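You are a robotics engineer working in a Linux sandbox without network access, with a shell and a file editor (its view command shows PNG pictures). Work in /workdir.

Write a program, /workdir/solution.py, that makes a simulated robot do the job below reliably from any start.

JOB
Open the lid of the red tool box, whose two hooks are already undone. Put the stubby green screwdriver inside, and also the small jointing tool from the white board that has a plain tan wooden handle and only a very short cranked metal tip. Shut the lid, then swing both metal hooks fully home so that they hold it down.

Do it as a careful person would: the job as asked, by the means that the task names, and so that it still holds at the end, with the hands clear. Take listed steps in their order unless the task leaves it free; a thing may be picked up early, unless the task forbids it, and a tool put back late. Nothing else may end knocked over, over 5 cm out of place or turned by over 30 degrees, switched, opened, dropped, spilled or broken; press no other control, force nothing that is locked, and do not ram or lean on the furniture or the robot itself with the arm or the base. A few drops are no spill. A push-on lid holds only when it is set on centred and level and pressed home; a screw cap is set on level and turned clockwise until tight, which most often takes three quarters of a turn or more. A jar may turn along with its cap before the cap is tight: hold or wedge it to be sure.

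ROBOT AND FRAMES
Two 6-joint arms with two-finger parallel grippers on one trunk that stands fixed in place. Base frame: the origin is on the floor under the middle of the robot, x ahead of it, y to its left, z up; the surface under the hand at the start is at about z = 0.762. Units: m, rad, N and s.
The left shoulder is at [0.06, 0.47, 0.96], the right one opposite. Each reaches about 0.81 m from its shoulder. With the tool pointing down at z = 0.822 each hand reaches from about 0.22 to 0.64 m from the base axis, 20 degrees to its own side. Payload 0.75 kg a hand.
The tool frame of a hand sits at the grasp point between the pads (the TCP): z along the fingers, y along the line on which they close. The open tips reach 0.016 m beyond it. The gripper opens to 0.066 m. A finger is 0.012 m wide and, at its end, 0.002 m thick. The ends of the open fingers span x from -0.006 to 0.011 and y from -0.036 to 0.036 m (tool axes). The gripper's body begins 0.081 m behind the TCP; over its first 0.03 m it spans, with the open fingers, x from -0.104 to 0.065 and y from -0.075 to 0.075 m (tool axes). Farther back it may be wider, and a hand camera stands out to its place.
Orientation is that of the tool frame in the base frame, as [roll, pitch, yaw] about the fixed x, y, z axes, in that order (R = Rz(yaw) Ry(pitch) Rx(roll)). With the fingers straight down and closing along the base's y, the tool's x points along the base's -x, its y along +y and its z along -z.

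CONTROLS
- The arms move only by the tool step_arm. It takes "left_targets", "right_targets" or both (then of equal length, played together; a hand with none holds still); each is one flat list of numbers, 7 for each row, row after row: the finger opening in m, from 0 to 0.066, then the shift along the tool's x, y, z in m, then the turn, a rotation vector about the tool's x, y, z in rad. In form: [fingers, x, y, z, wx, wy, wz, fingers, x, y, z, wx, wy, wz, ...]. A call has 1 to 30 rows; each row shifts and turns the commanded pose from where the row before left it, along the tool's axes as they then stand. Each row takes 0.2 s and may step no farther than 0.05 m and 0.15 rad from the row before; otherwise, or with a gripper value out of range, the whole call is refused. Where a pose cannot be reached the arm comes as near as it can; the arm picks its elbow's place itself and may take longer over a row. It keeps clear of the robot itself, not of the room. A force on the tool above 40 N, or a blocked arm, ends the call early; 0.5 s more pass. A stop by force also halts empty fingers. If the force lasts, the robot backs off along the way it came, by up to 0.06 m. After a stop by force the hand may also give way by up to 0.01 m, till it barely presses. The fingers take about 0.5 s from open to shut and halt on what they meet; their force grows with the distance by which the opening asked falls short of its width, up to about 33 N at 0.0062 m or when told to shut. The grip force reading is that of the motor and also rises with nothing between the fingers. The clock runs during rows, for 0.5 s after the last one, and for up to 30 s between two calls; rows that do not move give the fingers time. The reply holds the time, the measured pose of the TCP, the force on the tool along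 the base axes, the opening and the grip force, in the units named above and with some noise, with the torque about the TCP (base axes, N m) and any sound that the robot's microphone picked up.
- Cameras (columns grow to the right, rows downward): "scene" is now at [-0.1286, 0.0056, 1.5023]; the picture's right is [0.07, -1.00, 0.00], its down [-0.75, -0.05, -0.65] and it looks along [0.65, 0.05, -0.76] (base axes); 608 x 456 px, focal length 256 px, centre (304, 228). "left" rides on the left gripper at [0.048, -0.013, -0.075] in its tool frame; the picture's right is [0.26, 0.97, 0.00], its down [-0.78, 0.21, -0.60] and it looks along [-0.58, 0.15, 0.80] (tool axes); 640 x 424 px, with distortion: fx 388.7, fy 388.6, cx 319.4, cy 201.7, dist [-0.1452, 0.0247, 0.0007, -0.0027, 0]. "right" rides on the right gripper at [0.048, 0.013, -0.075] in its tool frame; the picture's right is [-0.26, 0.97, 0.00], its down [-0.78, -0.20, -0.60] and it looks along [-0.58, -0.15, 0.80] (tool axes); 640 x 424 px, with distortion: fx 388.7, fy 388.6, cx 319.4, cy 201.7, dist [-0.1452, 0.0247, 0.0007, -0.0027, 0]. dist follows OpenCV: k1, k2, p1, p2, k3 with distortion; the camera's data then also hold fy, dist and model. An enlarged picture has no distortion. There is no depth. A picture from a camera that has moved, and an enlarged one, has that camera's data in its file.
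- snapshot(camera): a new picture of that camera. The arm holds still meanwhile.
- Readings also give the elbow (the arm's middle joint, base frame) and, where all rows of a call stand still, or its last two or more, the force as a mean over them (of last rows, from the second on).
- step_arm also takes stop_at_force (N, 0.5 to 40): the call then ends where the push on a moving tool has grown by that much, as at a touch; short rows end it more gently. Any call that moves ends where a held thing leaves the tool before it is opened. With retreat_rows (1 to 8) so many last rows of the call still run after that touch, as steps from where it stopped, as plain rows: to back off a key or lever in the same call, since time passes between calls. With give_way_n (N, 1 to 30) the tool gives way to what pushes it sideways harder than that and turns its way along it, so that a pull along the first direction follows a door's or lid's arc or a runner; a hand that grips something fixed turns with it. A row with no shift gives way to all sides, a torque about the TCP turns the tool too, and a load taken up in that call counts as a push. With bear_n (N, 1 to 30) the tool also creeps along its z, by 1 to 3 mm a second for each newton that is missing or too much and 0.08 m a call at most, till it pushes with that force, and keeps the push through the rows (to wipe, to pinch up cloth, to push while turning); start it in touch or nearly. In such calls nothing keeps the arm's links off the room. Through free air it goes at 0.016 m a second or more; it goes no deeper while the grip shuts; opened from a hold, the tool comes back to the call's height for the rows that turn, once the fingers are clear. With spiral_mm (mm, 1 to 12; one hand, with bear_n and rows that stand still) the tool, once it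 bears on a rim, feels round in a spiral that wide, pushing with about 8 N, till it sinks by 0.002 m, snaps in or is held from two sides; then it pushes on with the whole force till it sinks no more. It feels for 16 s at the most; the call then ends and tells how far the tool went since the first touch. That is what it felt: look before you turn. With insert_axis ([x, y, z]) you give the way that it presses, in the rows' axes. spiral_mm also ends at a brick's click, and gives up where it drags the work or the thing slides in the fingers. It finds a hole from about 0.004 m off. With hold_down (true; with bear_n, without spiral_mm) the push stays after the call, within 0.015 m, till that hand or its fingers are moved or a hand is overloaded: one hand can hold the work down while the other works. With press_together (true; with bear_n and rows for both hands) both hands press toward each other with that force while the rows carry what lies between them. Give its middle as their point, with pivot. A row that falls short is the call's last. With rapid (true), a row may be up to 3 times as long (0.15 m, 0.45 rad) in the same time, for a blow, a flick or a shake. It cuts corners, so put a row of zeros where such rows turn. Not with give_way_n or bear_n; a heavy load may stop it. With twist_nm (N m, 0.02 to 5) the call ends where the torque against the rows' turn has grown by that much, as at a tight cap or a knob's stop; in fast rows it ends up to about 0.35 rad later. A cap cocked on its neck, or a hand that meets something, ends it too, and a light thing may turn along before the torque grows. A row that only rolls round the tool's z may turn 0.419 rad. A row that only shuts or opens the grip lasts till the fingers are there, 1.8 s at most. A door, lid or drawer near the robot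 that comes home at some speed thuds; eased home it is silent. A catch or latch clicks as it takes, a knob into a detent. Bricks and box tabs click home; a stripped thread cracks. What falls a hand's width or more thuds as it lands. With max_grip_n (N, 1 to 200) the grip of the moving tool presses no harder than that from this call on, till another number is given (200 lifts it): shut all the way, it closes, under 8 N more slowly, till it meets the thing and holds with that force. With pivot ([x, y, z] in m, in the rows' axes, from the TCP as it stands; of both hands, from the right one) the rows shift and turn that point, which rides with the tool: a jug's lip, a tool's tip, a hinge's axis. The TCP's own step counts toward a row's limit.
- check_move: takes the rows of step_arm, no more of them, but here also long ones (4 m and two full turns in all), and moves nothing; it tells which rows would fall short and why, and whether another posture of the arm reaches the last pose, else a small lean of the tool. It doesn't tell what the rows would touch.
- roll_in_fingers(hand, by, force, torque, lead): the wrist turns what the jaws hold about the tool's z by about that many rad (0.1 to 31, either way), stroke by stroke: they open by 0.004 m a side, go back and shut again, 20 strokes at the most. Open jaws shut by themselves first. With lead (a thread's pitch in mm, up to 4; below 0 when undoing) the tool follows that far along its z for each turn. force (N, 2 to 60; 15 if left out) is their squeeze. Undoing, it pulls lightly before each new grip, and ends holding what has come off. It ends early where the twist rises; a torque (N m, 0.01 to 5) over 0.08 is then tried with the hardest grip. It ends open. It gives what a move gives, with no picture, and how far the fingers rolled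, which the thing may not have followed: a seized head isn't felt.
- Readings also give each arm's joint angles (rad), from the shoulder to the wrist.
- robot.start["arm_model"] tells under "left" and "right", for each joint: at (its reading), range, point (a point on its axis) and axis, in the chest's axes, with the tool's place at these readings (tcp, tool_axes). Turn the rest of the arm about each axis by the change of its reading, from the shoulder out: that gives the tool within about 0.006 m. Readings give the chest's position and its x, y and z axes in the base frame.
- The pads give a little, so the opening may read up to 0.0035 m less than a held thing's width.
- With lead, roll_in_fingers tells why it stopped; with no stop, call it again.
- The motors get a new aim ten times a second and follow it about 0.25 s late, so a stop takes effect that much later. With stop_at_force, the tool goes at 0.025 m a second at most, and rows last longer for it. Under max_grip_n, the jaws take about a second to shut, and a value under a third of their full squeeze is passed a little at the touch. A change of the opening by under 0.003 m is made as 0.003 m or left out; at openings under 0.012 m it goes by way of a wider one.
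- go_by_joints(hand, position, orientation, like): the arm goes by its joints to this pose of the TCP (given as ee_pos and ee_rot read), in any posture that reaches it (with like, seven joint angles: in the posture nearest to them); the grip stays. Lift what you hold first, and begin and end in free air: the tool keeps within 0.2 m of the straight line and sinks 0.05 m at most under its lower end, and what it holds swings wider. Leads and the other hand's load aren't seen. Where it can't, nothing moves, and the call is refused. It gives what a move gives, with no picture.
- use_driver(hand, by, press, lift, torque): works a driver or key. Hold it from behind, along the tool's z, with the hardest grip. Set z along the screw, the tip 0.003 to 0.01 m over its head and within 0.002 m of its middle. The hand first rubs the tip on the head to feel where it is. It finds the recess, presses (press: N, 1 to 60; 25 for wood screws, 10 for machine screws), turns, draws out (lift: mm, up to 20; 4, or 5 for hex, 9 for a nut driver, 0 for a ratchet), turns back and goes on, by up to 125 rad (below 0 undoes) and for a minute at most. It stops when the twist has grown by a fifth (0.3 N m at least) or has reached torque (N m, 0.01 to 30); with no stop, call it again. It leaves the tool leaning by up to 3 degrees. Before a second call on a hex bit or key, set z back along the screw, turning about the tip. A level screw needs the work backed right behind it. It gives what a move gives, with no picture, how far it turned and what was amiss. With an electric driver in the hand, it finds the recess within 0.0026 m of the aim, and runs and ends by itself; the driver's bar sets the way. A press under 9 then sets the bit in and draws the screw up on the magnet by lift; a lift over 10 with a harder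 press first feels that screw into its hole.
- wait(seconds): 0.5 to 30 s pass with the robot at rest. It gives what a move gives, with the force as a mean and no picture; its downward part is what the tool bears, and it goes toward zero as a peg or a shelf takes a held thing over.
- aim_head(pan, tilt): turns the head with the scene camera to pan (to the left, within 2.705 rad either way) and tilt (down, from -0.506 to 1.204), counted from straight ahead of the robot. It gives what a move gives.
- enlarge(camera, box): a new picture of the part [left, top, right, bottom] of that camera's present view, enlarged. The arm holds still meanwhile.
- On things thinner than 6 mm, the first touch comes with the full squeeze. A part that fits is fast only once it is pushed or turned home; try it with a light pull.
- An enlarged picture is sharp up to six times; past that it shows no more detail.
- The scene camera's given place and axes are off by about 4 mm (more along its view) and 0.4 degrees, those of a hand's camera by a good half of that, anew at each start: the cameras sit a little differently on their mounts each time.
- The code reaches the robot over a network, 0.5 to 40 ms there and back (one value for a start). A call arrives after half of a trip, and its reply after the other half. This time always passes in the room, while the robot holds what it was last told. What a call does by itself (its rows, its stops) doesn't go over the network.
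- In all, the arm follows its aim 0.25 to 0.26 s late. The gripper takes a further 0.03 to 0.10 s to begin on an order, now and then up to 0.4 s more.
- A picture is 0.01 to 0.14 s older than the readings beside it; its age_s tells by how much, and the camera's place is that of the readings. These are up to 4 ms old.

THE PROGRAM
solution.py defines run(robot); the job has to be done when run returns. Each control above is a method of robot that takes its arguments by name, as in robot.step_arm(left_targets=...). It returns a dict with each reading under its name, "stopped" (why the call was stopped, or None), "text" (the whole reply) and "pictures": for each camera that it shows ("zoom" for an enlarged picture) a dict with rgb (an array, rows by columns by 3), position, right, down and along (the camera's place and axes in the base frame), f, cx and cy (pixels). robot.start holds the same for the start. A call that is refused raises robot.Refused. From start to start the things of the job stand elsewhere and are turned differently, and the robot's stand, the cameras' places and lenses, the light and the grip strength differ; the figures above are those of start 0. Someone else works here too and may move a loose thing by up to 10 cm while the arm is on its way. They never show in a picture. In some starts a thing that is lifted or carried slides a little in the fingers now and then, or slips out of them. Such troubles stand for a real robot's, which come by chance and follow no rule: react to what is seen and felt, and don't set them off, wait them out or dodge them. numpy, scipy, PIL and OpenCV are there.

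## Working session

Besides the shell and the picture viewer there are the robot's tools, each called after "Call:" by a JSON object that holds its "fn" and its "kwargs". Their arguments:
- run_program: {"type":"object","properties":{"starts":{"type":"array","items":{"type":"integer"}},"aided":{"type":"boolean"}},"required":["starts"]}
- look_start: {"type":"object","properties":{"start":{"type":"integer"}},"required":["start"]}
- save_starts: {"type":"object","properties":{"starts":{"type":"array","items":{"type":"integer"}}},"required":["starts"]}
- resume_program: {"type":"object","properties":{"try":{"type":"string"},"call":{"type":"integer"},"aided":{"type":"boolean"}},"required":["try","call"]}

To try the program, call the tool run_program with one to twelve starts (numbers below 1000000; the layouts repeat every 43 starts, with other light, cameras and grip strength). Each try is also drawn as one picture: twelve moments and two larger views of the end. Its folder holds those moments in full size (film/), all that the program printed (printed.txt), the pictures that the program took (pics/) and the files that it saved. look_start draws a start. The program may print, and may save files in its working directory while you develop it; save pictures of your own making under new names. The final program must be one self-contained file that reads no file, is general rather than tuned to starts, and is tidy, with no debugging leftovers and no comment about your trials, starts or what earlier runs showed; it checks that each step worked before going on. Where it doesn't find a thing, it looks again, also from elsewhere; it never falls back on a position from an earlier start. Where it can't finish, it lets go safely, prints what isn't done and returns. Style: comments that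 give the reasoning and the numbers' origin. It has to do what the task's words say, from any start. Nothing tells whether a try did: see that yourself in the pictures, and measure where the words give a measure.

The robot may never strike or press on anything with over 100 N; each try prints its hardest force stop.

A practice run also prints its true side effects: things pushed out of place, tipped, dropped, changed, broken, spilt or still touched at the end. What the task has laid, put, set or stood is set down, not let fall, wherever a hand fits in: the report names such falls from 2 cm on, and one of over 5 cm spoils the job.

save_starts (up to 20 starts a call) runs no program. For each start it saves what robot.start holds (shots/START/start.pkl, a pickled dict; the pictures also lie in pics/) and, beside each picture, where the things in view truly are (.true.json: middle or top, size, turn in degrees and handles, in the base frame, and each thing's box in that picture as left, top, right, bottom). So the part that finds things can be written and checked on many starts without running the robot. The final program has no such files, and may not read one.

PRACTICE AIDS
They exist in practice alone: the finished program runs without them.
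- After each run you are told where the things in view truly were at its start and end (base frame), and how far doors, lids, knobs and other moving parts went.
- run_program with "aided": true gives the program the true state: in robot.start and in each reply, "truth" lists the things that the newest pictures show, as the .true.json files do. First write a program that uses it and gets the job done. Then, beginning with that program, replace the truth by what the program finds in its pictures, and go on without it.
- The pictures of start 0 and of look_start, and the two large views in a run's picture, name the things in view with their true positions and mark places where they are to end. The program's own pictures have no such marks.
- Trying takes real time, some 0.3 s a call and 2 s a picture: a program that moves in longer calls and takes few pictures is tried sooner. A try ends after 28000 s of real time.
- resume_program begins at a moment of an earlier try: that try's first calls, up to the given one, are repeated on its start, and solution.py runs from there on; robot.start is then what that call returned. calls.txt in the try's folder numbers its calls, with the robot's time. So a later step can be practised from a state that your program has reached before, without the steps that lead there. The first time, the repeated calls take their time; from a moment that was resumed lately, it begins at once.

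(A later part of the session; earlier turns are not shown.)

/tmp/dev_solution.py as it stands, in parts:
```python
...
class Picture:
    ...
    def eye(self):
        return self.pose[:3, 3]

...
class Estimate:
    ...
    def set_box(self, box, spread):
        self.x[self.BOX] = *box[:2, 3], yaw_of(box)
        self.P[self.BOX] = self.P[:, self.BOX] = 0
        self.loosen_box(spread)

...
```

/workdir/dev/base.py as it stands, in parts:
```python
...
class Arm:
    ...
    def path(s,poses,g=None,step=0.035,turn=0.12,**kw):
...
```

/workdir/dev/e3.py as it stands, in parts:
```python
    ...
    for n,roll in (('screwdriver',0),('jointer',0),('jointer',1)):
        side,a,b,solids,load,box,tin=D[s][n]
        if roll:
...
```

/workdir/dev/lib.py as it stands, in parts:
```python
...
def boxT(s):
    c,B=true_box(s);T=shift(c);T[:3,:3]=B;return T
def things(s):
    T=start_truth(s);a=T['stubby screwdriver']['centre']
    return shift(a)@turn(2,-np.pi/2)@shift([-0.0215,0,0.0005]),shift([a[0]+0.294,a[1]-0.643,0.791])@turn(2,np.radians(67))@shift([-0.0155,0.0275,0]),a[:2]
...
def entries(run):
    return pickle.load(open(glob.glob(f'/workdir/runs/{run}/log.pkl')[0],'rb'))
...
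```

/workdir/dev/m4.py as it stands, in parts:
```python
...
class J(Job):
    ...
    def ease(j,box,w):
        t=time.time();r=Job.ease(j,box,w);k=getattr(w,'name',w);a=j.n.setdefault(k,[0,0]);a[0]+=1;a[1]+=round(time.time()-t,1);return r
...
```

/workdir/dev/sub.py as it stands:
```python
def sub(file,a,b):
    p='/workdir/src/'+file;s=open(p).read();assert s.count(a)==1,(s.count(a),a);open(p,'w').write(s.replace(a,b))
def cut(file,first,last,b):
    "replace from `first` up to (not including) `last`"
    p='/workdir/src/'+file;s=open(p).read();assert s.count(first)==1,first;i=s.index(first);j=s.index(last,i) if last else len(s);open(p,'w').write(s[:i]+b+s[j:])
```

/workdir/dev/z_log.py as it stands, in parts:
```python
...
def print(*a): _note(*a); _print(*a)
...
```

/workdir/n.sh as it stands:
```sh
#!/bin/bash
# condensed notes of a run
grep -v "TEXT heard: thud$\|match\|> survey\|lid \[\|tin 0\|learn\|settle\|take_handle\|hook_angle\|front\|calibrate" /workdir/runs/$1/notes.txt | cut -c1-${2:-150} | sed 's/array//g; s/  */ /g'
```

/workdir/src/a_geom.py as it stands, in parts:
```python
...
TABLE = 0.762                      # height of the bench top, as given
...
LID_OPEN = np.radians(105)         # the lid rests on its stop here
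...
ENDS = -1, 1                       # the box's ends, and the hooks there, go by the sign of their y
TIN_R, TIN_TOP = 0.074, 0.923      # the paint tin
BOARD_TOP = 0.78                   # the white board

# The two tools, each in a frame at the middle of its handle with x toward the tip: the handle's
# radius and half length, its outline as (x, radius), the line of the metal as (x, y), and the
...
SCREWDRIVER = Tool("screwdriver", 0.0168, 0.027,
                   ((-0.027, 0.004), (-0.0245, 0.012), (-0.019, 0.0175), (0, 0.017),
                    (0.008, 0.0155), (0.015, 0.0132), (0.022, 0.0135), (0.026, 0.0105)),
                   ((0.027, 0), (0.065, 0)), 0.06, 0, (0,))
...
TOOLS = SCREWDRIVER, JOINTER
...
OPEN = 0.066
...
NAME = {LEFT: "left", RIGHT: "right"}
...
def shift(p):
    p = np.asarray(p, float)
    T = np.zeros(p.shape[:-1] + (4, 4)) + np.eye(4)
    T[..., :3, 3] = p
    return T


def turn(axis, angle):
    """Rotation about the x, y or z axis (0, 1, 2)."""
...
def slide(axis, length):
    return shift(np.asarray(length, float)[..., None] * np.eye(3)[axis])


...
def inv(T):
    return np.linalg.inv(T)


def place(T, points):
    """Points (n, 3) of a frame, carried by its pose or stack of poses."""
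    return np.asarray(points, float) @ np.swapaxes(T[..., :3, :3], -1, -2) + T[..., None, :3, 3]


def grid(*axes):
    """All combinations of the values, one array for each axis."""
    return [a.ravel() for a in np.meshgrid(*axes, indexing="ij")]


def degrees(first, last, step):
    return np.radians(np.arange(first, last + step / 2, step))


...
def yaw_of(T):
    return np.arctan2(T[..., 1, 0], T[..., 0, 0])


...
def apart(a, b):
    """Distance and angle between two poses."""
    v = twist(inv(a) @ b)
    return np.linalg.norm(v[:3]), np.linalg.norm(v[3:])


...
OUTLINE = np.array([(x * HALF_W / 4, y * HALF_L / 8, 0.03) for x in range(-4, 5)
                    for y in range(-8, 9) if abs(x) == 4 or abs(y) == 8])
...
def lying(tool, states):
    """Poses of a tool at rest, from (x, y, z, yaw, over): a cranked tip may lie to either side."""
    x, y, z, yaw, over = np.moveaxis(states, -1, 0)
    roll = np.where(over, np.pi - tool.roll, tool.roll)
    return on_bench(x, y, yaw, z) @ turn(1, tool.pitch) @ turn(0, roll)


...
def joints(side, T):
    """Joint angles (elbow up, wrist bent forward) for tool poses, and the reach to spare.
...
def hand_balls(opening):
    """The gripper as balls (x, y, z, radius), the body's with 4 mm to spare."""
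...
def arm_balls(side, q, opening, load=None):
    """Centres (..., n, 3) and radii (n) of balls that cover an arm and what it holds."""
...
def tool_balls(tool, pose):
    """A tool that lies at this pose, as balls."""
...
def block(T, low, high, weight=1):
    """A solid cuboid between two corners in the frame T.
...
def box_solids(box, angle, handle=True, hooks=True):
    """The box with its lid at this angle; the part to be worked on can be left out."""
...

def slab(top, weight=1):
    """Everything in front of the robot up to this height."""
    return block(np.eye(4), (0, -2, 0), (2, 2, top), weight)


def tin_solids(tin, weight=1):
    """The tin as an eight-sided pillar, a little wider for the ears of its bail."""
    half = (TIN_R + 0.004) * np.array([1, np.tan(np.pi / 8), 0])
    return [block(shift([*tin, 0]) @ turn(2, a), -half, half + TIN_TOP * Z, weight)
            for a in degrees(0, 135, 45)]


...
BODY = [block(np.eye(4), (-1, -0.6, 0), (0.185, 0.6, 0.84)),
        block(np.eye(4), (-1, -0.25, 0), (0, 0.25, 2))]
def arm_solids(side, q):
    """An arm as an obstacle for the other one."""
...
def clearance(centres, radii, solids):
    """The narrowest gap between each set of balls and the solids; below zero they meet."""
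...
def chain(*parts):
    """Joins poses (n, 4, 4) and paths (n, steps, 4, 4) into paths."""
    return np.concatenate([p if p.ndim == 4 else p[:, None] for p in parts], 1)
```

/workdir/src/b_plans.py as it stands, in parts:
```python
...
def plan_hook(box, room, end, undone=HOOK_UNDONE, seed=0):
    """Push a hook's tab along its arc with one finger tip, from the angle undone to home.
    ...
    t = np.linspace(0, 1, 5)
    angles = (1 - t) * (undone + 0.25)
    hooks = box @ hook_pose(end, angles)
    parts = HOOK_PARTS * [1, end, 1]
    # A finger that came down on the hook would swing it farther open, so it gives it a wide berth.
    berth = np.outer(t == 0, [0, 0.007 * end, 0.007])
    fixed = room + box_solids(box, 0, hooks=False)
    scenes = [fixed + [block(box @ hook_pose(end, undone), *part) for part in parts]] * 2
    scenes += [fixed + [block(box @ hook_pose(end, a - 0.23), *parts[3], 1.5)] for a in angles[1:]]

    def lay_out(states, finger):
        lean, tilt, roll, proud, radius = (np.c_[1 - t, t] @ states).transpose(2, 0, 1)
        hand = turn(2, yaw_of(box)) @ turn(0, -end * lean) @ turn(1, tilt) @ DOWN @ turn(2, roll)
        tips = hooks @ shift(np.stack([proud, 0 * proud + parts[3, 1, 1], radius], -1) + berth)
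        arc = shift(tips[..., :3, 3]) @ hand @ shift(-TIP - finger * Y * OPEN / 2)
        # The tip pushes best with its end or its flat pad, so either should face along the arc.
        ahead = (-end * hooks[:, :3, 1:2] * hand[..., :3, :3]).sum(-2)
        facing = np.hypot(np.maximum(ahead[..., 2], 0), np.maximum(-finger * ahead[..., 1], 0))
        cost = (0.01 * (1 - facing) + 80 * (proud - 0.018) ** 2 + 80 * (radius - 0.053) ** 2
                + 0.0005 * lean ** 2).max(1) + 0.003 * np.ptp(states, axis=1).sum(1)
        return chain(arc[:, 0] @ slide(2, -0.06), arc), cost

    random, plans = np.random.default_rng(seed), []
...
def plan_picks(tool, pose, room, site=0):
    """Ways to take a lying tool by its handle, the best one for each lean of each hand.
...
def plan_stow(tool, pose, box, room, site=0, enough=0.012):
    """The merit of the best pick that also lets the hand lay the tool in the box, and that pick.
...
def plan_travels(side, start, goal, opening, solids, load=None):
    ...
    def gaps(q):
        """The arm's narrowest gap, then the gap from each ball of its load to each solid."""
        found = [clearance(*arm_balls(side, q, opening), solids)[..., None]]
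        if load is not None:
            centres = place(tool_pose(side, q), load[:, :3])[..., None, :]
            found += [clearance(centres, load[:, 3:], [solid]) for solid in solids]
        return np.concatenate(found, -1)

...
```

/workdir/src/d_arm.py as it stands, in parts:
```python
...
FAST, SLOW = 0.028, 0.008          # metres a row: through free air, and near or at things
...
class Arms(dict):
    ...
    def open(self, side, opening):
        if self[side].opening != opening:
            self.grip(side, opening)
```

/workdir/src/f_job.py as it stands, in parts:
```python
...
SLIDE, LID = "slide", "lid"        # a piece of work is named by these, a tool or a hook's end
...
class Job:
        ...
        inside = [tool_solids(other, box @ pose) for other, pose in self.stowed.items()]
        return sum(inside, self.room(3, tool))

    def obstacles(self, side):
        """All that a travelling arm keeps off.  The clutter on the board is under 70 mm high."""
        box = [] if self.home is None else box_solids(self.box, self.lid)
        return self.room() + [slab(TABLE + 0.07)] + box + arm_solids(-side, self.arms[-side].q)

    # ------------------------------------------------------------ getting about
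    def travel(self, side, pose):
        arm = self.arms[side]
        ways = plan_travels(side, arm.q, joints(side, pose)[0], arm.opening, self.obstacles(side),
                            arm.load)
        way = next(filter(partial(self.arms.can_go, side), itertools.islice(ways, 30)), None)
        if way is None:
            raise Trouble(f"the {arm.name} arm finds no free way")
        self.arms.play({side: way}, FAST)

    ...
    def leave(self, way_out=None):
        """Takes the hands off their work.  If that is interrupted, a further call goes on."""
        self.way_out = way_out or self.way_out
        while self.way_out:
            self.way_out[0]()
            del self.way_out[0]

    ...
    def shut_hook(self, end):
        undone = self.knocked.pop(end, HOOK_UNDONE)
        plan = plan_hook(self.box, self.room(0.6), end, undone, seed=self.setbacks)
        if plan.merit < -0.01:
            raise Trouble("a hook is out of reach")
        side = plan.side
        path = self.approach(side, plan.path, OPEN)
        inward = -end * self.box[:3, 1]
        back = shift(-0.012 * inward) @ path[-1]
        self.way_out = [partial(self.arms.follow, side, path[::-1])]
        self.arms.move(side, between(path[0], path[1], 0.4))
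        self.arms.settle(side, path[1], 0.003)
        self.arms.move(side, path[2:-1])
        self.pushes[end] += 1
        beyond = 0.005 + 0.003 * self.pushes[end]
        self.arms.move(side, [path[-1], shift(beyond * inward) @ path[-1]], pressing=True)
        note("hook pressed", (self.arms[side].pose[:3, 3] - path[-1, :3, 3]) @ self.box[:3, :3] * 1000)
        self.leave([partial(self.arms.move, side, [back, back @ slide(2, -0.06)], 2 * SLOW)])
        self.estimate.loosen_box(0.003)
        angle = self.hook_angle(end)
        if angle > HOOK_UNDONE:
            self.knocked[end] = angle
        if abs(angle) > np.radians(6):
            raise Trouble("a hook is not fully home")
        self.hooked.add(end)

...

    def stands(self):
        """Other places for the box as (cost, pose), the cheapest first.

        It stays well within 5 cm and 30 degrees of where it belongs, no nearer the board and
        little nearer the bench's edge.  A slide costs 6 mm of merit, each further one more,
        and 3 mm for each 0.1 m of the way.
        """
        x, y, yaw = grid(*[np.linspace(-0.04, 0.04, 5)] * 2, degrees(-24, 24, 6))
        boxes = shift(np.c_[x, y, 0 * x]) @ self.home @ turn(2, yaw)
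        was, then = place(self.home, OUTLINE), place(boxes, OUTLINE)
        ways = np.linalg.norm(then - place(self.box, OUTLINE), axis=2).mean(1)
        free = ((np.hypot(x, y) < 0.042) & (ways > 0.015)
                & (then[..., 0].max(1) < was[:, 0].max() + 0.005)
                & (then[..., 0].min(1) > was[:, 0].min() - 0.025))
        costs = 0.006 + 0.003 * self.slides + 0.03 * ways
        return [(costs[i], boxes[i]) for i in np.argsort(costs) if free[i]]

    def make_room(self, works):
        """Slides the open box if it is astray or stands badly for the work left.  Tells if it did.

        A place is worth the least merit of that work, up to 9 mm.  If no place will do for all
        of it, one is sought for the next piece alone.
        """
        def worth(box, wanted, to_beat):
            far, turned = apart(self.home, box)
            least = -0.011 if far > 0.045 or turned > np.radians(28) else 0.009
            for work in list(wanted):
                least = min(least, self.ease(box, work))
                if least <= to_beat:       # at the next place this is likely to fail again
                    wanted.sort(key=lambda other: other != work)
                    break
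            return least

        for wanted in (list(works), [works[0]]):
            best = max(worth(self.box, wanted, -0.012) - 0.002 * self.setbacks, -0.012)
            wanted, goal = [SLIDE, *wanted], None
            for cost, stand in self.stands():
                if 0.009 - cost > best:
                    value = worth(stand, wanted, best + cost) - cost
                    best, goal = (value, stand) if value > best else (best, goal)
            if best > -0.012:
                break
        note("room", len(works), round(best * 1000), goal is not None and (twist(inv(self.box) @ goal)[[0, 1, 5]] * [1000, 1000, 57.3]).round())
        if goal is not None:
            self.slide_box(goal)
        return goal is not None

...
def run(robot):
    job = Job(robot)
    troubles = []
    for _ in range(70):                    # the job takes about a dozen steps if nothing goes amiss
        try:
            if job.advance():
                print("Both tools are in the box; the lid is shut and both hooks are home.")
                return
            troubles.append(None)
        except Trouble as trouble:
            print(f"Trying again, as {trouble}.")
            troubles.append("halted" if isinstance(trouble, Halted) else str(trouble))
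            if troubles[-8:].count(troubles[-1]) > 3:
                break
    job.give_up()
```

View /workdir/view/a.png

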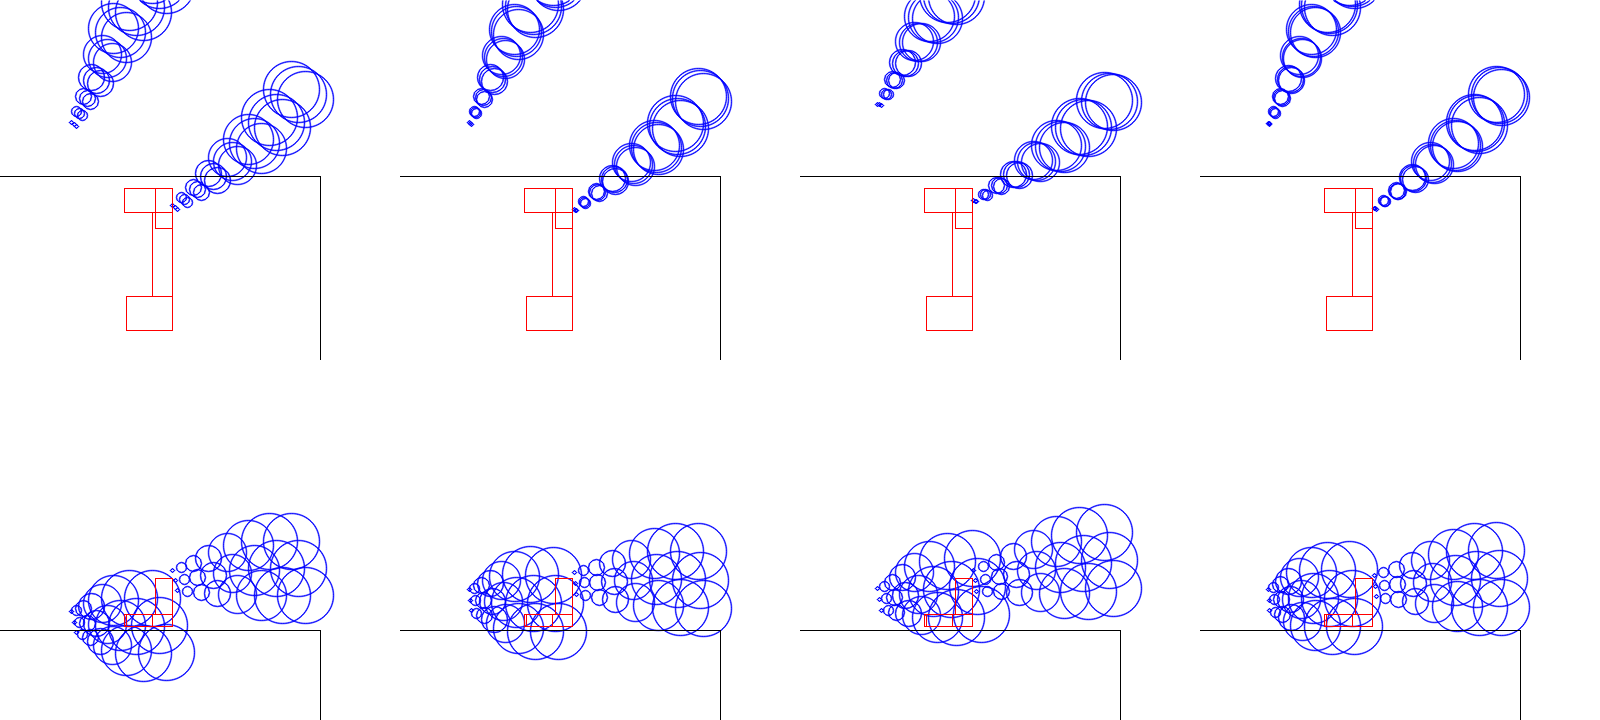

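```bash
cd /workdir && for d in runs/04[12]_* runs/035_*; do echo -n "$(basename $d) L$(( ${d##*start} % 43 )) "; grep "hook pressed\|\] hook -\?1 " $d/notes.txt | sed 's/.*pressed//; s/.*hook -\?1 [0-9.]* [0-9.]* / -> /' | awk '{gsub(/[][]/,""); if ($1=="->") printf "%s | ", $2; else printf "(%.0f %.0f %.0f) ", $1,$2,$3}'; echo; done
```

```text
041_start258 L0 (4 4 -1) -1 | (3 -0 1) -1 | 
041_start263 L5 (-1 2 -3) 1 | (-2 -7 -3) 1 | 
041_start268 L10 (5 3 -0) -1 | (2 0 2) 1 | 
041_start270 L12 (-2 1 1) 1 | (1 -6 -1) 1 | 
041_start271 L13 (5 1 3) 0 | (4 0 4) -1 | 
041_start274 L16 (5 6 -3) 0 | (-1 -2 1) 1 | 
041_start278 L20 (2 -2 2) 2 | (5 -5 6) 0 | 
041_start279 L21 
041_start283 L25 (3 0 1) 2 | (5 -1 -1) 3 | 
041_start292 L34 (2 -1 -0) 1 | (1 -6 0) -1 | 
041_start308 L7 (-2 5 -1) 1 | (-0 -4 -4) 2 | 
041_start320 L19 (-2 5 0) 1 | (0 -7 -2) 79 | (0 -11 -2) 74 | (-0 -15 -2) 81 | (0 -17 -3) 81 | 
042_start264 L6 (1 -1 -2) 1 | (1 -6 6) 0 | 
042_start272 L14 (-1 5 -2) 0 | (-1 -6 -1) 1 | 
042_start279 L21 
042_start280 L22 (-2 1 -1) 1 | (1 -7 -1) 2 | 
042_start281 L23 (3 3 2) -2 | (5 2 -2) -1 | 
042_start288 L30 (-1 6 -1) 0 | (-1 -5 -2) 1 | 
042_start295 L37 (-1 4 -0) 1 | (-1 -4 -0) 1 | 
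042_start297 L39 (-0 1 2) 0 | (3 -9 11) 1 | 
042_start314 L13 (3 2 4) 0 | (-2 -7 -11) (7 -3 2) 1 | 
042_start320 L19 (-3 5 -0) 1 | (-2 -4 -3) 2 | 
042_start321 L20 (3 -1 4) 1 | (-3 -10 13) 12 | (2 -12 7) 18 | (-1 -15 7) 17 | (9 -12 4) -2 | 
042_start335 L34 (3 -2 2) 0 | (2 -5 0) 1 | 
035_start228 L13 (6 2 2) 0 | (4 0 3) -1 | 
035_start231 L16 (2 6 -1) 0 | (-1 -4 -0) 1 | 
035_start235 L20 (-0 -2 -1) 1 | (5 -5 2) -1 | 
035_start236 L21 (2 -1 -0) 0 | (8 -3 -1) -2 | 
035_start238 L23 (3 2 -0) 1 | (5 -0 2) -2 | 
035_start240 L25 (6 2 0) 0 | (6 -1 8) 0 | 
035_start249 L34 (4 0 1) 1 | (7 -4 9) 0 | 
035_start253 L38 (-2 5 -2) 0 | (-2 -6 5) 2 | 
035_start254 L39 (0 -1 -1) 1 | (2 -7 0) 0 | 
035_start255 L40 (6 -0 1) -1 | (7 1 2) -1 | 
035_start265 L7 (-2 5 -2) 0 | (-2 -5 -3) 1 | 
035_start277 L19 (-1 5 2) 1 | (-1 -4 -2) 1 | 
```

```bash
cd /workdir && ./n.sh 042_start279 | cut -c1-130 | tail -42
```

```text
[68] force 31
[69] force 33
[70] pinch -1 0.0068 [ 22. 200. 108.]
[72] force 32
[73] force 35
[74] force 31
[82] room 5 3 False
[82] > stow screwdriver
[82] > pick screwdriver
[86] spot 0.7 [ 0.38 0.13 0.94 -1.574 0. ] [-0.2 -0.8 -0. ]
[89] spot 0.74 [ 0.378 0.129 0.94 -1.567 0. ] [ 0.8 -1.7 0. ]
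[92] spot 0.71 [ 0.379 0.13 0.94 -1.564 0. ] [-0.8 0.4 -0.1]
[93] force 30
[95] lower [0.8 0.2 4.2]
[97] grip screwdriver 0.0281
[98] truth stubby screwdriver [0.378, 0.112, 0.941] -> [0.378, 0.112, 1.002] -99.0
[98] > put
[100] truth stubby screwdriver [0.378, 0.112, 1.004] -> [0.36, 0.0, 0.778] 2.0
[100] STOPPED stopped in row 6 (right hand): the held thing left the tool; the commanded pose is now the measured one
[100] Trying again, as stopped in row 6 (right hand): the held thing left the tool; the commanded pose is now the measured one.
[105] > find screwdriver
[112] confirm 0.66 [ 0.341 -0.002 0.779 0.08 0. ] 0.7767 62.0
[117] room 5 -12 False
[117] > stow screwdriver
[117] Trying again, as no hand can both take the screwdriver and lay it in the box.
[119] > find screwdriver
[125] confirm 0.7 [ 0.34 -0.002 0.779 0.091 0. ] 0.7776 61.0
[130] room 5 -12 False
[130] > stow screwdriver
[130] Trying again, as no hand can both take the screwdriver and lay it in the box.
[132] > find screwdriver
[138] confirm 0.67 [ 0.341 -0.002 0.779 0.103 0. ] 0.7768 61.0
[143] room 5 -12 False
[143] > stow screwdriver
[143] Trying again, as no hand can both take the screwdriver and lay it in the box.
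[145] > find screwdriver
[151] confirm 0.68 [ 0.34 -0.001 0.779 0.042 0. ] 0.7786 62.0
[156] room 5 -12 False
[156] > stow screwdriver
[156] Trying again, as no hand can both take the screwdriver and lay it in the box.
[156] Not done: put the screwdriver in the box, put the jointer in the box, shut the lid, swing the hooks home
[156] cpu 657
```

```bash
cd /workdir/dev && cat > p6.py <<'E'
from lib import *
from m4 import J
e=entries('042_start279')[-1]; b=e['box']; tin=e['tin']; print(b[:2,3],np.degrees(yaw_of(b)),tin, boxT(21)[:2,3],np.degrees(yaw_of(boxT(21))))
pose=lying(SCREWDRIVER,np.array([0.34,-0.002,0.779,0.08,0]))
room=BODY+tin_solids(tin,3)+[slab(TABLE,3)]
for name,r in (('nobox',room),('notin',BODY+[slab(TABLE,3)]+box_solids(b,LID_OPEN)),('all',room+box_solids(b,LID_OPEN))):
    P=plan_picks(SCREWDRIVER,pose,r)
    print(name,[(NAME[p.side][0],round(p.merit*1000),p.path[2][:3,2].round(2).tolist()) for p in P[:4]])
j=J(21); j.estimate.set_box(b,0.001); j.places[SCREWDRIVER]=pose; j.tin=tin
for c,s in j.stands():
    P=plan_picks(SCREWDRIVER,pose,room+box_solids(s,LID_OPEN))
    if P: print(((s-j.home)[:2,3]*1000).round(),np.degrees(yaw_of(inv(j.home)@s)).round(),round(P[0].merit*1000),round(j.ease(s,SCREWDRIVER)*1000),round(j.ease(s,SLIDE)*1000))
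print(len(j.stands()))
E
python p6.py
```

```text
[ 0.42 -0.23] 2.726980484396686 [0.376 0.107] [ 0.412 -0.232] -20.926730406935363
nobox [('l', 16, [0.64, 0.05, -0.77]), ('r', 16, [0.64, 0.05, -0.77]), ('r', 11, [0.45, 0.21, -0.87]), ('r', 9, [0.26, 0.25, -0.93])]
notin [('l', 7, [-0.07, -0.43, -0.9]), ('l', 7, [-0.07, -0.43, -0.9]), ('l', 7, [0.03, -0.41, -0.91]), ('l', 5, [0.03, -0.41, -0.91])]
all []
57
```

```bash
cd /workdir && ls runs | wc -l; for d in runs/0[2-4]*; do n=$d/notes.txt; [ -f $n ] || continue; if grep -q "left the tool\|slipped out" $n; then echo "$(basename $d) L$(( ${d##*start} % 43 )) $(grep -B2 'STOPPED.*left the tool' $n | grep truth | sed 's/.*truth //; s/stubby //; s/short //' | tr '\n' ';' | cut -c1-170) => $(grep -c 'Both tools' $n)"; fi; done
```

```text
157
022_start154 L25 jointer [0.676, -0.433, 0.792] -> [0.676, -0.453, 0.792] 64.0; => 1
026_start150 L21 jointer [0.678, -0.538, 0.793] -> [0.674, -0.554, 0.792] 61.0; => 0
028_start193 L21 screwdriver [0.378, 0.112, 0.94] -> [0.374, 0.088, 0.94] -97.0; => 1
030_start209 L37 jointer [0.675, -0.283, 0.861] -> [0.616, -0.365, 0.23] -23.0; => 0
033_start210 L38  => 1
033_start219 L4 jointer [0.676, -0.433, 0.792] -> [0.682, -0.436, 0.792] 62.0; => 1
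033_start220 L5 screwdriver [0.38, 0.31, 0.939] -> [0.376, 0.315, 0.939] -90.0; => 1
035_start240 L25 jointer [0.674, -0.433, 0.792] -> [0.673, -0.489, 0.804] 45.0; => 1
041_start283 L25 jointer [0.675, -0.431, 0.792] -> [0.684, -0.452, 0.792] 72.0; => 1
042_start279 L21 screwdriver [0.378, 0.112, 1.004] -> [0.36, 0.0, 0.778] 2.0; => 0
042_start281 L23 jointer [0.676, -0.433, 0.792] -> [0.678, -0.443, 0.792] 69.0; => 1
```

```bash
cd /workdir/dev && cat > p7.py <<'E'
from lib import *
rng=np.random.default_rng(1)
cases=[]
while len(cases)<80:
    s=int(rng.integers(43)); b=boxT(s); sd,jt,tin=things(s); tin=np.array(tin)
    t=rng.uniform(0.2,0.7); p=tin+t*(b[:2,3]-tin)+rng.normal(size=2)*0.04
    pose=lying(SCREWDRIVER,np.array([*p,0.779,rng.uniform(-np.pi,np.pi),0]))
    B=tool_balls(SCREWDRIVER,pose)
    if clearance(B[:,:3],B[:,3],tin_solids(tin)+box_solids(b,0,hooks=False))<0.0: continue
    cases.append((s,pose))
pickle.dump(cases,open('gap.pkl','wb'))
if __name__=='__main__':
  ok=0
  for i,(s,pose) in list(enumerate(cases))[int(sys.argv[1])::2]:
    b=boxT(s); sd,jt,tin=things(s); room=BODY+tin_solids(tin,3)+[slab(TABLE,3)]
    B=tool_balls(SCREWDRIVER,pose)[:5]
    P=plan_picks(SCREWDRIVER,pose,room+box_solids(b,LID_OPEN))
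    m,pl=plan_stow(SCREWDRIVER,pose,b,room,0,0.005) if P else (-1,None)
    ok+=pl is not None
    if pl is None: print(i,'L%d'%s,'AB'[int(b[0,0]>0)],'tin %.0f box %.0f yaw %.0f'%(clearance(B[:,:3],B[:,3],tin_solids(tin))*1000,clearance(B[:,:3],B[:,3],box_solids(b,0,hooks=False))*1000,np.degrees(yaw_of(pose))),len(P),flush=True)
  print('ok',ok)
E
export OMP_NUM_THREADS=1; time (python p7.py 0 > /tmp/a0 & python p7.py 1 > /tmp/a1; wait); cat /tmp/a0 /tmp/a1
```

```text
0 L11 A tin 1 box 22 yaw -126 0
2 L10 B tin 54 box 21 yaw -170 0
4 L27 A tin 4 box 57 yaw -0 0
6 L32 A tin 34 box 12 yaw -2 0
8 L6 B tin 44 box 20 yaw -34 0
14 L41 A tin 59 box 16 yaw -10 0
18 L32 A tin 107 box 0 yaw 11 0
20 L24 A tin 20 box 13 yaw -6 0
22 L16 A tin 92 box 5 yaw 118 0
24 L11 A tin 0 box 33 yaw -41 0
26 L42 A tin 8 box 40 yaw -60 0
32 L26 A tin 25 box 0 yaw 20 0
36 L8 A tin 20 box 48 yaw 153 0
38 L22 A tin 25 box 11 yaw 162 0
46 L4 B tin 139 box 29 yaw 88 0
48 L3 A tin 37 box 48 yaw -105 0
52 L10 B tin 36 box 14 yaw 34 0
66 L10 B tin 44 box 7 yaw -133 0
70 L9 A tin 73 box 8 yaw -176 0
74 L6 B tin 59 box 24 yaw 29 0
78 L11 A tin 2 box 33 yaw -163 0
ok 19
3 L16 A tin 162 box 64 yaw -12 0
7 L40 B tin 10 box 33 yaw -136 0
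11 L31 A tin 18 box 28 yaw 5 0
13 L32 A tin 4 box 27 yaw -38 0
15 L7 A tin 57 box 29 yaw -153 0
17 L9 A tin 52 box 36 yaw -1 0
23 L8 A tin 12 box 45 yaw -124 0
27 L41 A tin 50 box 31 yaw -160 0
29 L41 A tin 59 box 2 yaw 34 0
31 L9 A tin 24 box 51 yaw 156 0
35 L26 A tin 86 box 5 yaw -137 0
41 L15 B tin 14 box 33 yaw -148 0
43 L16 A tin 78 box 2 yaw 80 0
47 L15 B tin 18 box 31 yaw 35 0
49 L41 A tin 23 box 46 yaw -161 0
51 L9 A tin 62 box 20 yaw -21 0
55 L33 A tin 7 box 57 yaw 167 0
59 L29 B tin 30 box 23 yaw 156 0
61 L8 A tin 24 box 34 yaw -130 0
63 L5 A tin 7 box 12 yaw 18 0
65 L27 A tin 1 box 37 yaw 124 0
67 L0 B tin 13 box 69 yaw -113 0
69 L3 A tin 30 box 44 yaw -140 0
75 L8 A tin 15 box 48 yaw 70 0
ok 16
real	0m34.635s
user	1m4.616s
sys	0m1.290s
```

```bash
cd /workdir/dev && cat > p8.py <<'E'
from lib import *
from m4 import J
cases=pickle.load(open('gap.pkl','rb'))
bad=[0,2,4,6,8,14,18,20,22,24,26,32,36,38,46,48,52,66,70,74,78,3,7,11,13,15,17,23,27,29,31,35,41,43,47,49,51,55,59,61,63,65,67,69,75]
for i in sorted(bad)[int(sys.argv[1])::2]:
    s,pose=cases[i]; j=J(s); j.places[SCREWDRIVER]=pose; line='%d L%d'%(i,s)
    for dy in (-0.04,-0.08,-0.12):
        best=-1
        for dx,yaw in itertools.product((0,-0.02),(0,-0.2,0.2)):
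            box=shift([dx,dy,0])@j.home@turn(2,yaw)
            if place(box,OUTLINE)[:,0].max()>place(j.home,OUTLINE)[:,0].max()+0.005: continue
            m=j.ease(box,SCREWDRIVER)
            if m>best: best=max(best,min(m,j.ease(box,SLIDE)))
            if best>0.005: break
        line+=' %4s'%('-' if best<-0.5 else round(best*1000))
    print(line,flush=True)
E
export OMP_NUM_THREADS=1; time (python p8.py 0 > /tmp/a0 & python p8.py 1 > /tmp/a1; wait); sort -n /tmp/a0 /tmp/a1 | paste - - -
```

```text
0 L11    -   16   17	2 L10    -    -    -	3 L16    -   -5    -
4 L27   12    8    4	6 L32    4   13   13	7 L40    4   10    7
8 L6    -    -    -	11 L31    5   15   15	13 L32    -    7    7
14 L41   15   18   17	15 L7   13    6   10	17 L9   12   15    9
18 L32    -    6   12	20 L24   14   14   11	22 L16    5    0   -3
23 L8   11   11    6	24 L11    -    6   14	26 L42    1   10    8
27 L41   14   16   15	29 L41    5   16   11	31 L9    9    7    7
32 L26   12   11    6	35 L26    -    6    -	36 L8    7    7   -4
38 L22    7   11    8	41 L15    0   10    8	43 L16   -6   -4    8
46 L4    -    -    -	47 L15    5   10    8	48 L3    6    4    5
49 L41    7   15   15	51 L9   10   11    9	52 L10    -    -    -
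55 L33    -    7    6	59 L29   12   12    9	61 L8    8   13    6
63 L5    -    9   10	65 L27   -5    3    2	66 L10    -    -    -
67 L0    9   10   10	69 L3    7   11   11	70 L9    9   11    6
74 L6    -    -    -	75 L8   10   11    6	78 L11    -    8   12
real	3m10.807s
user	5m46.302s
sys	0m12.942s
```

```bash
cd /workdir/dev && cat > h6.py <<'E'
from lib import *
B=[0,1,4,6,10,13,15,20,21,23,25,29,34,35,36,39,40]
for s in B[int(sys.argv[1])::2]:
    b=boxT(s);sd,jt,tin=things(s);room=BODY+tin_solids(tin,0.6)+[slab(TABLE,0.6)]
    T=shift([*tin,0]); true=[block(T,(0.22,-0.18,0),(0.32,-0.09,0.869)),block(T,(0.22,-0.5,0),(0.6,0.2,0.845))]
    front=place(b,OUTLINE)[:,0].max()+0.04
    line='%2d'%s
    for end in ENDS:
      for extra in ([],[block(np.eye(4),(front,-2,0),(2,2,TABLE+0.11),0.6)]):
        r=[]
        for seed in (0,1):
            p=plan_hook(b,room+extra,end,seed=seed)
            q=joints(p.side,p.path)[0]
            r.append('%3.0f/%3.0f'%(p.merit*1000,clearance(*arm_balls(p.side,q,OPEN),true).min()*1000))
        line+=' | %s '%NAME[p.side][0]+' '.join(r)
    print(line,flush=True)
E
export OMP_NUM_THREADS=1; time (python h6.py 0 > /tmp/a0 & python h6.py 1 > /tmp/a1; wait); sort -n /tmp/a0 /tmp/a1
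```

```text
 0 | r  21/132  21/133 | r  21/132  21/132 | l   7/-12   4/ -7 | l  -7/  5  -8/  5
 1 | r  21/ 61  21/ 65 | r   9/ 79   9/ 83 | l  17/ 27  17/ 30 | l   4/ 72   4/ 64
 4 | r  21/118  21/131 | r  21/127  21/129 | l -25/-23 -24/-21 | l -35/ -3 -35/ -5
 6 | r -40/ 37 -40/ 37 | r -40/ 37 -40/ 37 | l   7/189   7/171 | l   7/189   7/171
10 | r  21/170  21/177 | r  21/170  21/177 | l -44/-13 -39/-10 | l -44/-13 -39/-10
13 | r  20/ 79  20/ 79 | r  16/ 79  17/ 77 | l   6/-27   5/-28 | l -10/  3  -8/ -0
15 | r  11/ 43  11/ 41 | r   0/ 43   0/ 44 | l  21/ -6  21/ -3 | l  21/ 30  20/ 26
20 | r   4/ 72   2/ 70 | r  -7/ 78  -7/ 82 | l -11/137 -11/133 | l -11/137 -11/133
21 | r  21/115  21/122 | r  21/120  21/117 | r -23/ 16 -22/ 16 | r -23/ 16 -24/ 17
23 | r  21/124  21/124 | r  21/134  21/142 | l -23/-11 -16/-12 | l -25/  6 -29/  5
25 | r  21/ 81  21/ 81 | r  20/ 82  21/ 82 | l -19/-24 -19/-25 | l -27/-17 -25/-16
29 | r  14/ 57  15/ 55 | r   1/ 58   2/ 59 | l  20/  6  21/ 19 | l  18/ 42  19/ 39
34 | r   9/ 26   7/ 22 | r  -3/ 37  -4/ 38 | l  11/117  10/109 | l  11/117  10/109
35 | r  11/ 52  11/ 53 | r  -3/ 53  -1/ 55 | l  21/  8  21/ 11 | l  20/ 31  20/ 24
36 | r  21/119  21/123 | r  21/138  21/138 | l  13/-14  14/-11 | l   0/ 39   0/ 39
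39 | r   2/ 47  -2/ 45 | r  -4/ 45  -6/ 46 | l  20/ 15  20/ 28 | l  20/ 67  20/ 22
40 | r  21/102  21/105 | r  20/101  21/100 | l   7/-25   7/-18 | l  -9/  4  -9/ 13
real	0m50.818s
user	1m20.495s
sys	0m16.404s
```

```bash
cd /workdir/dev && cat > h6.py <<'E'
from lib import *
import lib
B=[0,1,4,6,10,13,15,20,21,23,25,29,34,35,36,39,40]
old=lib.merits
def body(side,paths,openings,scenes):
    hb=hand_balls(OPEN)[48:]
    low=(place(paths,hb[:,:3])[...,2]-hb[:,3]).min((1,2))
    return old(side,paths,openings,scenes)-np.maximum(TABLE+0.12-low,0)
for s in B[int(sys.argv[1])::2]:
    b=boxT(s);sd,jt,tin=things(s);room=BODY+tin_solids(tin,0.6)+[slab(TABLE,0.6)]
    T=shift([*tin,0]); true=[block(T@shift([0,-0.135,0.8245])@turn(0,a),(0.22,-0.0445,-0.012),(0.32,0.0445,0.012)) for a in degrees(0,150,30)]+[block(T,(0.22,-0.5,0),(0.6,0.2,0.845))]
    front=place(b,OUTLINE)[:,0].max()
    line='%2d'%s
    for end in ENDS:
      for k,extra in enumerate(([],[block(np.eye(4),(front+0.06,-2,0),(2,2,TABLE+0.11))],[])):
        lib.merits=body if k==2 else old
        p=plan_hook(b,room+extra,end)
        q=joints(p.side,p.path)[0]
        line+=' | %s %3.0f/%3.0f'%(NAME[p.side][0],p.merit*1000,clearance(*arm_balls(p.side,q,OPEN),true).min()*1000)
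    print(line,flush=True)
E
export OMP_NUM_THREADS=1; time (python h6.py 0 > /tmp/a0 & python h6.py 1 > /tmp/a1; wait); sort -n /tmp/a0 /tmp/a1
```

```text
 0 | r  21/132 | r  21/127 | r  20/129 | l   7/-12 | l  -0/  6 | l  -2/ 14
 1 | r  21/ 61 | r  17/ 65 | r  20/ 66 | l  17/ 28 | l  13/ 49 | l  14/ 48
 4 | r  21/118 | r  21/118 | r  20/135 | l -25/-22 | l -34/-10 | r -33/ 34
 6 | r -40/ 37 | r -40/ 37 | r -40/ 37 | l   7/189 | l   7/189 | l   7/196
10 | r  21/170 | r  21/170 | r  20/175 | l -44/-12 | l -44/-12 | l -46/ 24
13 | r  20/ 79 | r  18/ 76 | r  18/ 77 | l   6/-17 | l  -1/  2 | l  -6/  9
15 | r  11/ 43 | r   8/ 41 | r   4/ 40 | l  21/ -2 | l  21/ 24 | l  20/ 36
20 | r   4/ 72 | r   5/ 75 | r  -2/ 75 | l -11/137 | l -11/137 | l -11/137
21 | r  21/115 | r  21/115 | r  20/117 | r -23/ 16 | r -23/ 16 | r -23/ 16
23 | r  21/124 | r  21/124 | r  20/141 | l -23/-11 | l -23/ 12 | r -24/ 54
25 | r  21/ 81 | r  20/ 82 | r  21/ 82 | l -19/-18 | l -22/-14 | l -68/ -0
29 | r  14/ 57 | r  11/ 56 | r  10/ 54 | l  20/  8 | l  20/ 25 | l  19/ 37
34 | r   9/ 26 | r   8/ 31 | r   5/ 32 | l  11/117 | l  11/117 | l  11/117
35 | r  11/ 52 | r   7/ 52 | r   6/ 52 | l  21/  8 | l  20/ 17 | l  19/ 37
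36 | r  21/119 | r  21/132 | r  20/126 | l  13/-14 | l   9/ 16 | l   8/ 17
39 | r   2/ 47 | r   1/ 45 | r  -2/ 45 | l  20/ 15 | l  20/ 67 | l  19/ 38
40 | r  21/102 | r  21/105 | r  20/105 | l   7/-19 | l   0/  6 | l  -6/ 16
real	0m34.196s
user	1m0.576s
sys	0m4.659s
```

```bash
cd /workdir/dev && cat t2.py && cat > ed.py <<'E'
from sub import *
sub('a_geom.py',"BOARD_TOP = 0.78                   # the white board\n","BOARD_TOP = 0.78                   # the white board\nCLUTTER_TOP = 0.87                 # the heads of the mixing paddles on it\n")
sub('b_plans.py',"""    def lay_out(states, finger):
""","""    body = np.array([ball for ball in hand_balls(OPEN) if ball[2] < -0.075])

    def lay_out(states, finger):
""")
sub('b_plans.py',"""for a in angles[1:]]

    body""","""for a in angles[1:]]
    body""")
sub('b_plans.py',"""        return chain(arc[:, 0] @ slide(2, -0.06), arc), cost
""","""        # The gripper's body may jut out over the board, so it keeps 10 mm above what lies there.
        lowest = (place(arc, body[:, :3])[..., 2] - body[:, 3]).min((1, 2))
        cost += np.maximum(CLUTTER_TOP + 0.01 - lowest, 0)
        return chain(arc[:, 0] @ slide(2, -0.06), arc), cost
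""")
sub('b_plans.py','''        """The arm's narrowest gap, then the gap from each ball of its load to each solid."""
        found = [clearance(*arm_balls(side, q, opening), solids)[..., None]]
''','''        """The gaps from the arm, and from each ball of its load, to each solid."""
        arm = arm_balls(side, q, opening)
        found = [clearance(*arm, [solid])[..., None] for solid in solids]
''')
cut('f_job.py','''        """All that a travelling arm keeps off.''','''
    # ------------------------------------------------------------ getting about''','''        """All that a travelling arm keeps off: also the board behind the box, with its clutter."""
        solids = self.room() + [slab(TABLE + 0.07)] + arm_solids(-side, self.arms[-side].q)
        if self.home is not None:
            board = place(self.home, OUTLINE)[:, 0].max() + 0.04
            solids += [slab(CLUTTER_TOP, start=board), *box_solids(self.box, self.lid)]
        return solids
''')
sub('a_geom.py','''def slab(top, weight=1):
    """Everything in front of the robot up to this height."""
    return block(np.eye(4), (0, -2, 0), (2, 2, top), weight)
''','''def slab(top, weight=1, start=0):
    """Everything in front of the robot up to this height, from some distance on."""
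    return block(np.eye(4), (start, -2, 0), (2, 2, top), weight)
''')
sub('f_job.py',"""        back = shift(-0.012 * inward) @ path[-1]
""","")
sub('f_job.py',"""        self.leave([partial(self.arms.move, side, [back, back @ slide(2, -0.06)], 2 * SLOW)])
""","""        # The finger leaves upward too: it may have ridden onto the tab, and would drag that back.
        back = shift(0.012 * (Z - inward)) @ self.arms[side].pose
        self.leave([partial(self.arms.move, side, [back, back @ slide(2, -0.06)], 2 * SLOW)])
""")
E
python ed.py
```

```text
from lib import *
k=int(sys.argv[1]); D=pickle.load(open(f'trav{k}.pkl','rb')); T=[];Ls=[];G=[]
for name,side,a,b,op,solids in D:
    t=time.process_time(); way=next(plan_travels(side,a,b,op,solids),None); t=time.process_time()-t; T.append(t)
    if way is None: print(name,'NONE %.1fs'%t,'gap %.0f spare %.0f'%(clearance(*arm_balls(side,b,op),solids)*1000,joints(side,tool_pose(side,b))[1]*1000),flush=True); continue
    if t>1: print(name,'%.1fs'%t,'len %.2f'%np.linalg.norm(np.diff(tool_pose(side,way)[:,:3,3],axis=0),axis=1).sum(),'joint %.1f'%np.linalg.norm(np.diff(way,axis=0),axis=1).sum(),'gap %.0f'%(clearance(*arm_balls(side,way,op),solids).min()*1000))
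    P=tool_pose(side,way)[:,:3,3]; Ls.append(np.linalg.norm(np.diff(P,axis=0),axis=1).sum())
    g=clearance(*arm_balls(side,way,op),solids); far=np.linalg.norm(P-P[-1],axis=1); G.append(g[far>0.1].min())
print(len(D),'time mean %.2f max %.1f'%(np.mean(T),max(T)),'len mean %.3f max %.2f'%(np.mean(Ls),max(Ls)),'narrow',(np.array(G)<0.015).sum())
```

```bash
cd /workdir/dev && python - <<'E'
import pickle
D=pickle.load(open('trav0.pkl','rb')); print([d[0] for d in D[:12]])
import subprocess; print(subprocess.run('grep -l "trav{" *.py; grep -l "carry{" *.py',shell=True,capture_output=True,text=True).stdout)
E
export OMP_NUM_THREADS=1; time (python t2.py 0 > /tmp/a0 & python t2.py 1 > /tmp/a1; wait); cat /tmp/a0 /tmp/a1
```

```text
['0.0 handle0', '0.0 handleR', '0.0 forkR', '0.0 forkO', '0.0 hook-1', '0.0 hook1', '0.1 handle0', '0.1 handleR', '0.1 forkR', '0.1 forkO', '0.1 hook-1', '0.1 hook1']
t1.py
t2.py
e2.py

6.1 handleO 1.4s len 0.56 joint 4.6 gap 17
6.2 handleO 1.2s len 0.42 joint 4.4 gap 11
166 time mean 0.07 max 1.4 len mean 0.508 max 0.75 narrow 0
13.0 handleO 1.1s len 0.67 joint 3.3 gap 4
13.1 handleO 1.1s len 0.67 joint 3.3 gap 9
21.1 handleO 1.6s len 0.55 joint 4.7 gap 8
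35.1 handleO 1.1s len 0.80 joint 3.6 gap 2
35.2 handleO 1.1s len 0.84 joint 3.5 gap 1
39.1 handleO 1.5s len 1.02 joint 5.7 gap 6
39.3 handleO 1.3s len 0.50 joint 4.4 gap 14
181 time mean 0.13 max 1.6 len mean 0.525 max 1.36 narrow 4
real	0m25.070s
user	0m36.596s
sys	0m0.931s
```

```bash
cd /workdir/dev && sed -i 's/^for name,side,a,b,op,solids in D:/for name,side,a,b,op,solids in D:\n    solids=solids+[slab(CLUTTER_TOP,start=place(boxT(int(name.split(".")[0])),OUTLINE)[:,0].max()+0.04)]/' t2.py && cp e3.py e4.py && sed -i 's/^        side,a,b,solids,load,box,tin=D\[s\]\[n\]/&\n        solids=solids+[slab(CLUTTER_TOP,start=place(boxT(s),OUTLINE)[:,0].max()+0.04)]/' e4.py
export OMP_NUM_THREADS=1; (python t2.py 0 > /tmp/a0 & python t2.py 1 > /tmp/a1; wait); cat /tmp/a0 /tmp/a1 | grep "NONE\|mean"; time (python e4.py 0 > /tmp/a0 & python e4.py 1 > /tmp/a1; wait); (python e3.py 0 > /tmp/b0 & python e3.py 1 > /tmp/b1; wait); for f in a b; do sort -n /tmp/${f}0 /tmp/${f}1 | awk '{n++; a+=$5;b+=$7;c+=$16;d+=$18;e+=$20; f+=$27;g+=$29;h+=$31; if ($0~/none/) print} END{print n,a/n,b/n,"|",c/n,d/n,e/n,"|",f/n,g/n,h/n}'; done; sort -n /tmp/a0 /tmp/a1 | head -3;  sort -n /tmp/a0 /tmp/a1 | awk '$16>1.0 || $27>1.0 || $5>1.0'
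```

```text
166 time mean 0.07 max 1.4 len mean 0.508 max 0.75 narrow 0
181 time mean 0.14 max 1.6 len mean 0.525 max 1.36 narrow 4
43 0.340465 1.01302 | 0.642093 1.08558 0 | 0.690233 1.11163 0.0111628
43 0.340465 1.01302 | 0.642093 1.08558 0 | 0.681163 1.10953 0
 0 B | len 0.35 top 1.01 floor 0.00 gap  25  50 0s | len 0.41 top 0.95 floor 0.00 gap  26  40 0s | len 0.46 top 0.99 floor 0.00 gap  29  40 0s
 1 B | len 0.27 top 1.01 floor 0.00 gap  37  52 0s | len 0.41 top 0.95 floor 0.00 gap  26  37 0s | len 0.52 top 1.01 floor 0.00 gap  13 -17 0s
 2 A | len 0.39 top 1.01 floor 0.00 gap  39  49 0s | len 0.81 top 1.21 floor 0.00 gap  34  55 1s | len 0.85 top 1.20 floor 0.00 gap  48  48 1s
 7 A | len 0.36 top 1.01 floor 0.00 gap  38  65 0s | len 1.08 top 1.27 floor 0.00 gap  43  55 1s | len 1.08 top 1.27 floor 0.00 gap  43  48 1s
12 A | len 0.37 top 1.01 floor 0.00 gap  36  31 0s | len 0.77 top 1.15 floor 0.00 gap  28  33 1s | len 1.22 top 1.32 floor 0.48 gap  29  22 2s
19 A | len 0.38 top 1.03 floor 0.00 gap  53  65 0s | len 1.19 top 1.31 floor 0.00 gap  68  55 1s | len 1.19 top 1.31 floor 0.00 gap  68  48 1s
real	0m28.380s
user	0m55.308s
sys	0m0.566s
```

```bash
cd /workdir/dev && paste -d'\n' <(sort -n /tmp/b0 /tmp/b1 | cut -d'|' -f4 | nl -v0 -w2) <(sort -n /tmp/a0 /tmp/a1 | cut -d'|' -f4| nl -v0 -w2) | awk '{k=$3" "$5; if (NR%2==0 && k!=p) print l "  => " $0; p=k; l=$0}'; grep -n "rolls\|arm.load" ../src/f_job.py
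```

```text
12	 len 0.82 top 1.26 floor 0.00 gap  29  22 1s  => 12	 len 1.22 top 1.32 floor 0.48 gap  29  22 2s
25	 len 0.47 top 0.97 floor 0.00 gap  16  -3 0s  => 25	 len 0.46 top 1.00 floor 0.00 gap  36  -3 0s
77:                            arm.load)
120:        balls = [arm_balls(side, arm.q, arm.width, arm.load) for side, arm in self.arms.items()]
428:        rolls = turn(0, np.sign(pose[2, 2]) * degrees(0, 90, 45))
429:        arm.load = np.concatenate([tool_balls(tool, inv(grasp) @ roll) for roll in rolls])
439:                self.held = arm.load = None
452:        self.held = arm.load = None
```

```bash
cd /workdir/dev && cat > ed.py <<'E'
from sub import *
sub('f_job.py','''    def stands(self):
        """Other places for the box as (cost, pose), the cheapest first.

        It stays well within 5 cm and 30 degrees of where it belongs, no nearer the board and
        little nearer the bench's edge.  A slide costs 6 mm of merit, each further one more,
        and 3 mm for each 0.1 m of the way.
        """
        x, y, yaw = grid(*[np.linspace(-0.04, 0.04, 5)] * 2, degrees(-24, 24, 6))
''','''    def stands(self, reach=0.04):
        """Other places for the box as (cost, pose), the cheapest first.

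        It stays within this reach and 24 degrees of where it belongs, no nearer the board and
        little nearer the bench's edge.  A slide costs 6 mm of merit, each further one more,
        and 3 mm for each 0.1 m of the way.
        """
        x, y, yaw = grid(*[np.linspace(-reach, reach, 5)] * 2, degrees(-24, 24, 6))
''')
sub('f_job.py',"(np.hypot(x, y) < 0.042)","(np.hypot(x, y) < 1.05 * reach)")
sub('f_job.py','''        of it, one is sought for the next piece alone.
        """''','''        of it, one is sought for the next piece alone.  To free a tool that has fallen beside it,
        the box may for a while go farther than the 5 cm and 30 degrees within which it has to end.
        """''')
sub('f_job.py','''            if best > -0.012:
                break
''','''            if best > -0.012:
                break
        else:
            goal = next((stand for _, stand in self.stands(0.08) if works[0] in TOOLS
                         and all(self.ease(stand, work) > 0.003 for work in wanted)), None)
''')
sub('f_job.py','''                print("Both tools are in the box; the lid is shut and both hooks are home.")
''','''                print("Both tools are in the box, the lid is shut and both hooks are home.  The box",
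                      f"stands {100 * apart(job.home, job.box)[0]:.1f} cm from where it did.")
''')
E
python ed.py; cat > p9.py <<'E'
from lib import *
from m4 import J
cases=pickle.load(open('gap.pkl','rb'))
for i in [0,13,18,24,55,63,78,2][int(sys.argv[1])::2]:
    s,pose=cases[i]; j=J(s); j.places[SCREWDRIVER]=pose; t=time.time(); print(i,s)
    works=(*TOOLS,LID,*ENDS)
    for k in range(3):
        while j.make_room(works[k:]): print('   before',getattr(works[k],'name',works[k]))
        j.places.pop(works[k],0)
    print('  ','%.0fs'%(time.time()-t),flush=True)
E
export OMP_NUM_THREADS=1; (python p9.py 0 > /tmp/a0 & python p9.py 1 > /tmp/a1; wait); cat /tmp/a0 /tmp/a1
```

```text
Still running in the background as job /tmp/bash_jobs.1000/1ec29648daf4 (pid 14273).
```

```bash
cd /workdir/dev && export OMP_NUM_THREADS=1; L="[0,1,4,6,10,13,15,20,21,23,25,29,34,35,36,39,40]"; time (python m4.py 0 "$L" > /tmp/a0 & python m4.py 1 "$L" > /tmp/a1; wait); cat /tmp/a0 /tmp/a1 | grep -v "s {" | tr '\n' ' ' | sed 's/ \([0-9]* \[\)/\n\1/g; s/  */ /g'
```

```text
Still running in the background as job /tmp/bash_jobs.1000/a79bb037dab4 (pid 14294).
```

```bash
cat /tmp/bash_jobs.1000/1ec29648daf4/stdout | tr -d '\0' | head -50
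```

```text
1 [14, 13, 18, 25, 19]
   18s {'screwdriver': 1, 'jointer': 2, 'lid': 3, -1: 3, 1: 3}
2 10
   goal [-20.   0.] 18.0 [23, 21, 17, 25, 11]
   before jointer
   168s
```

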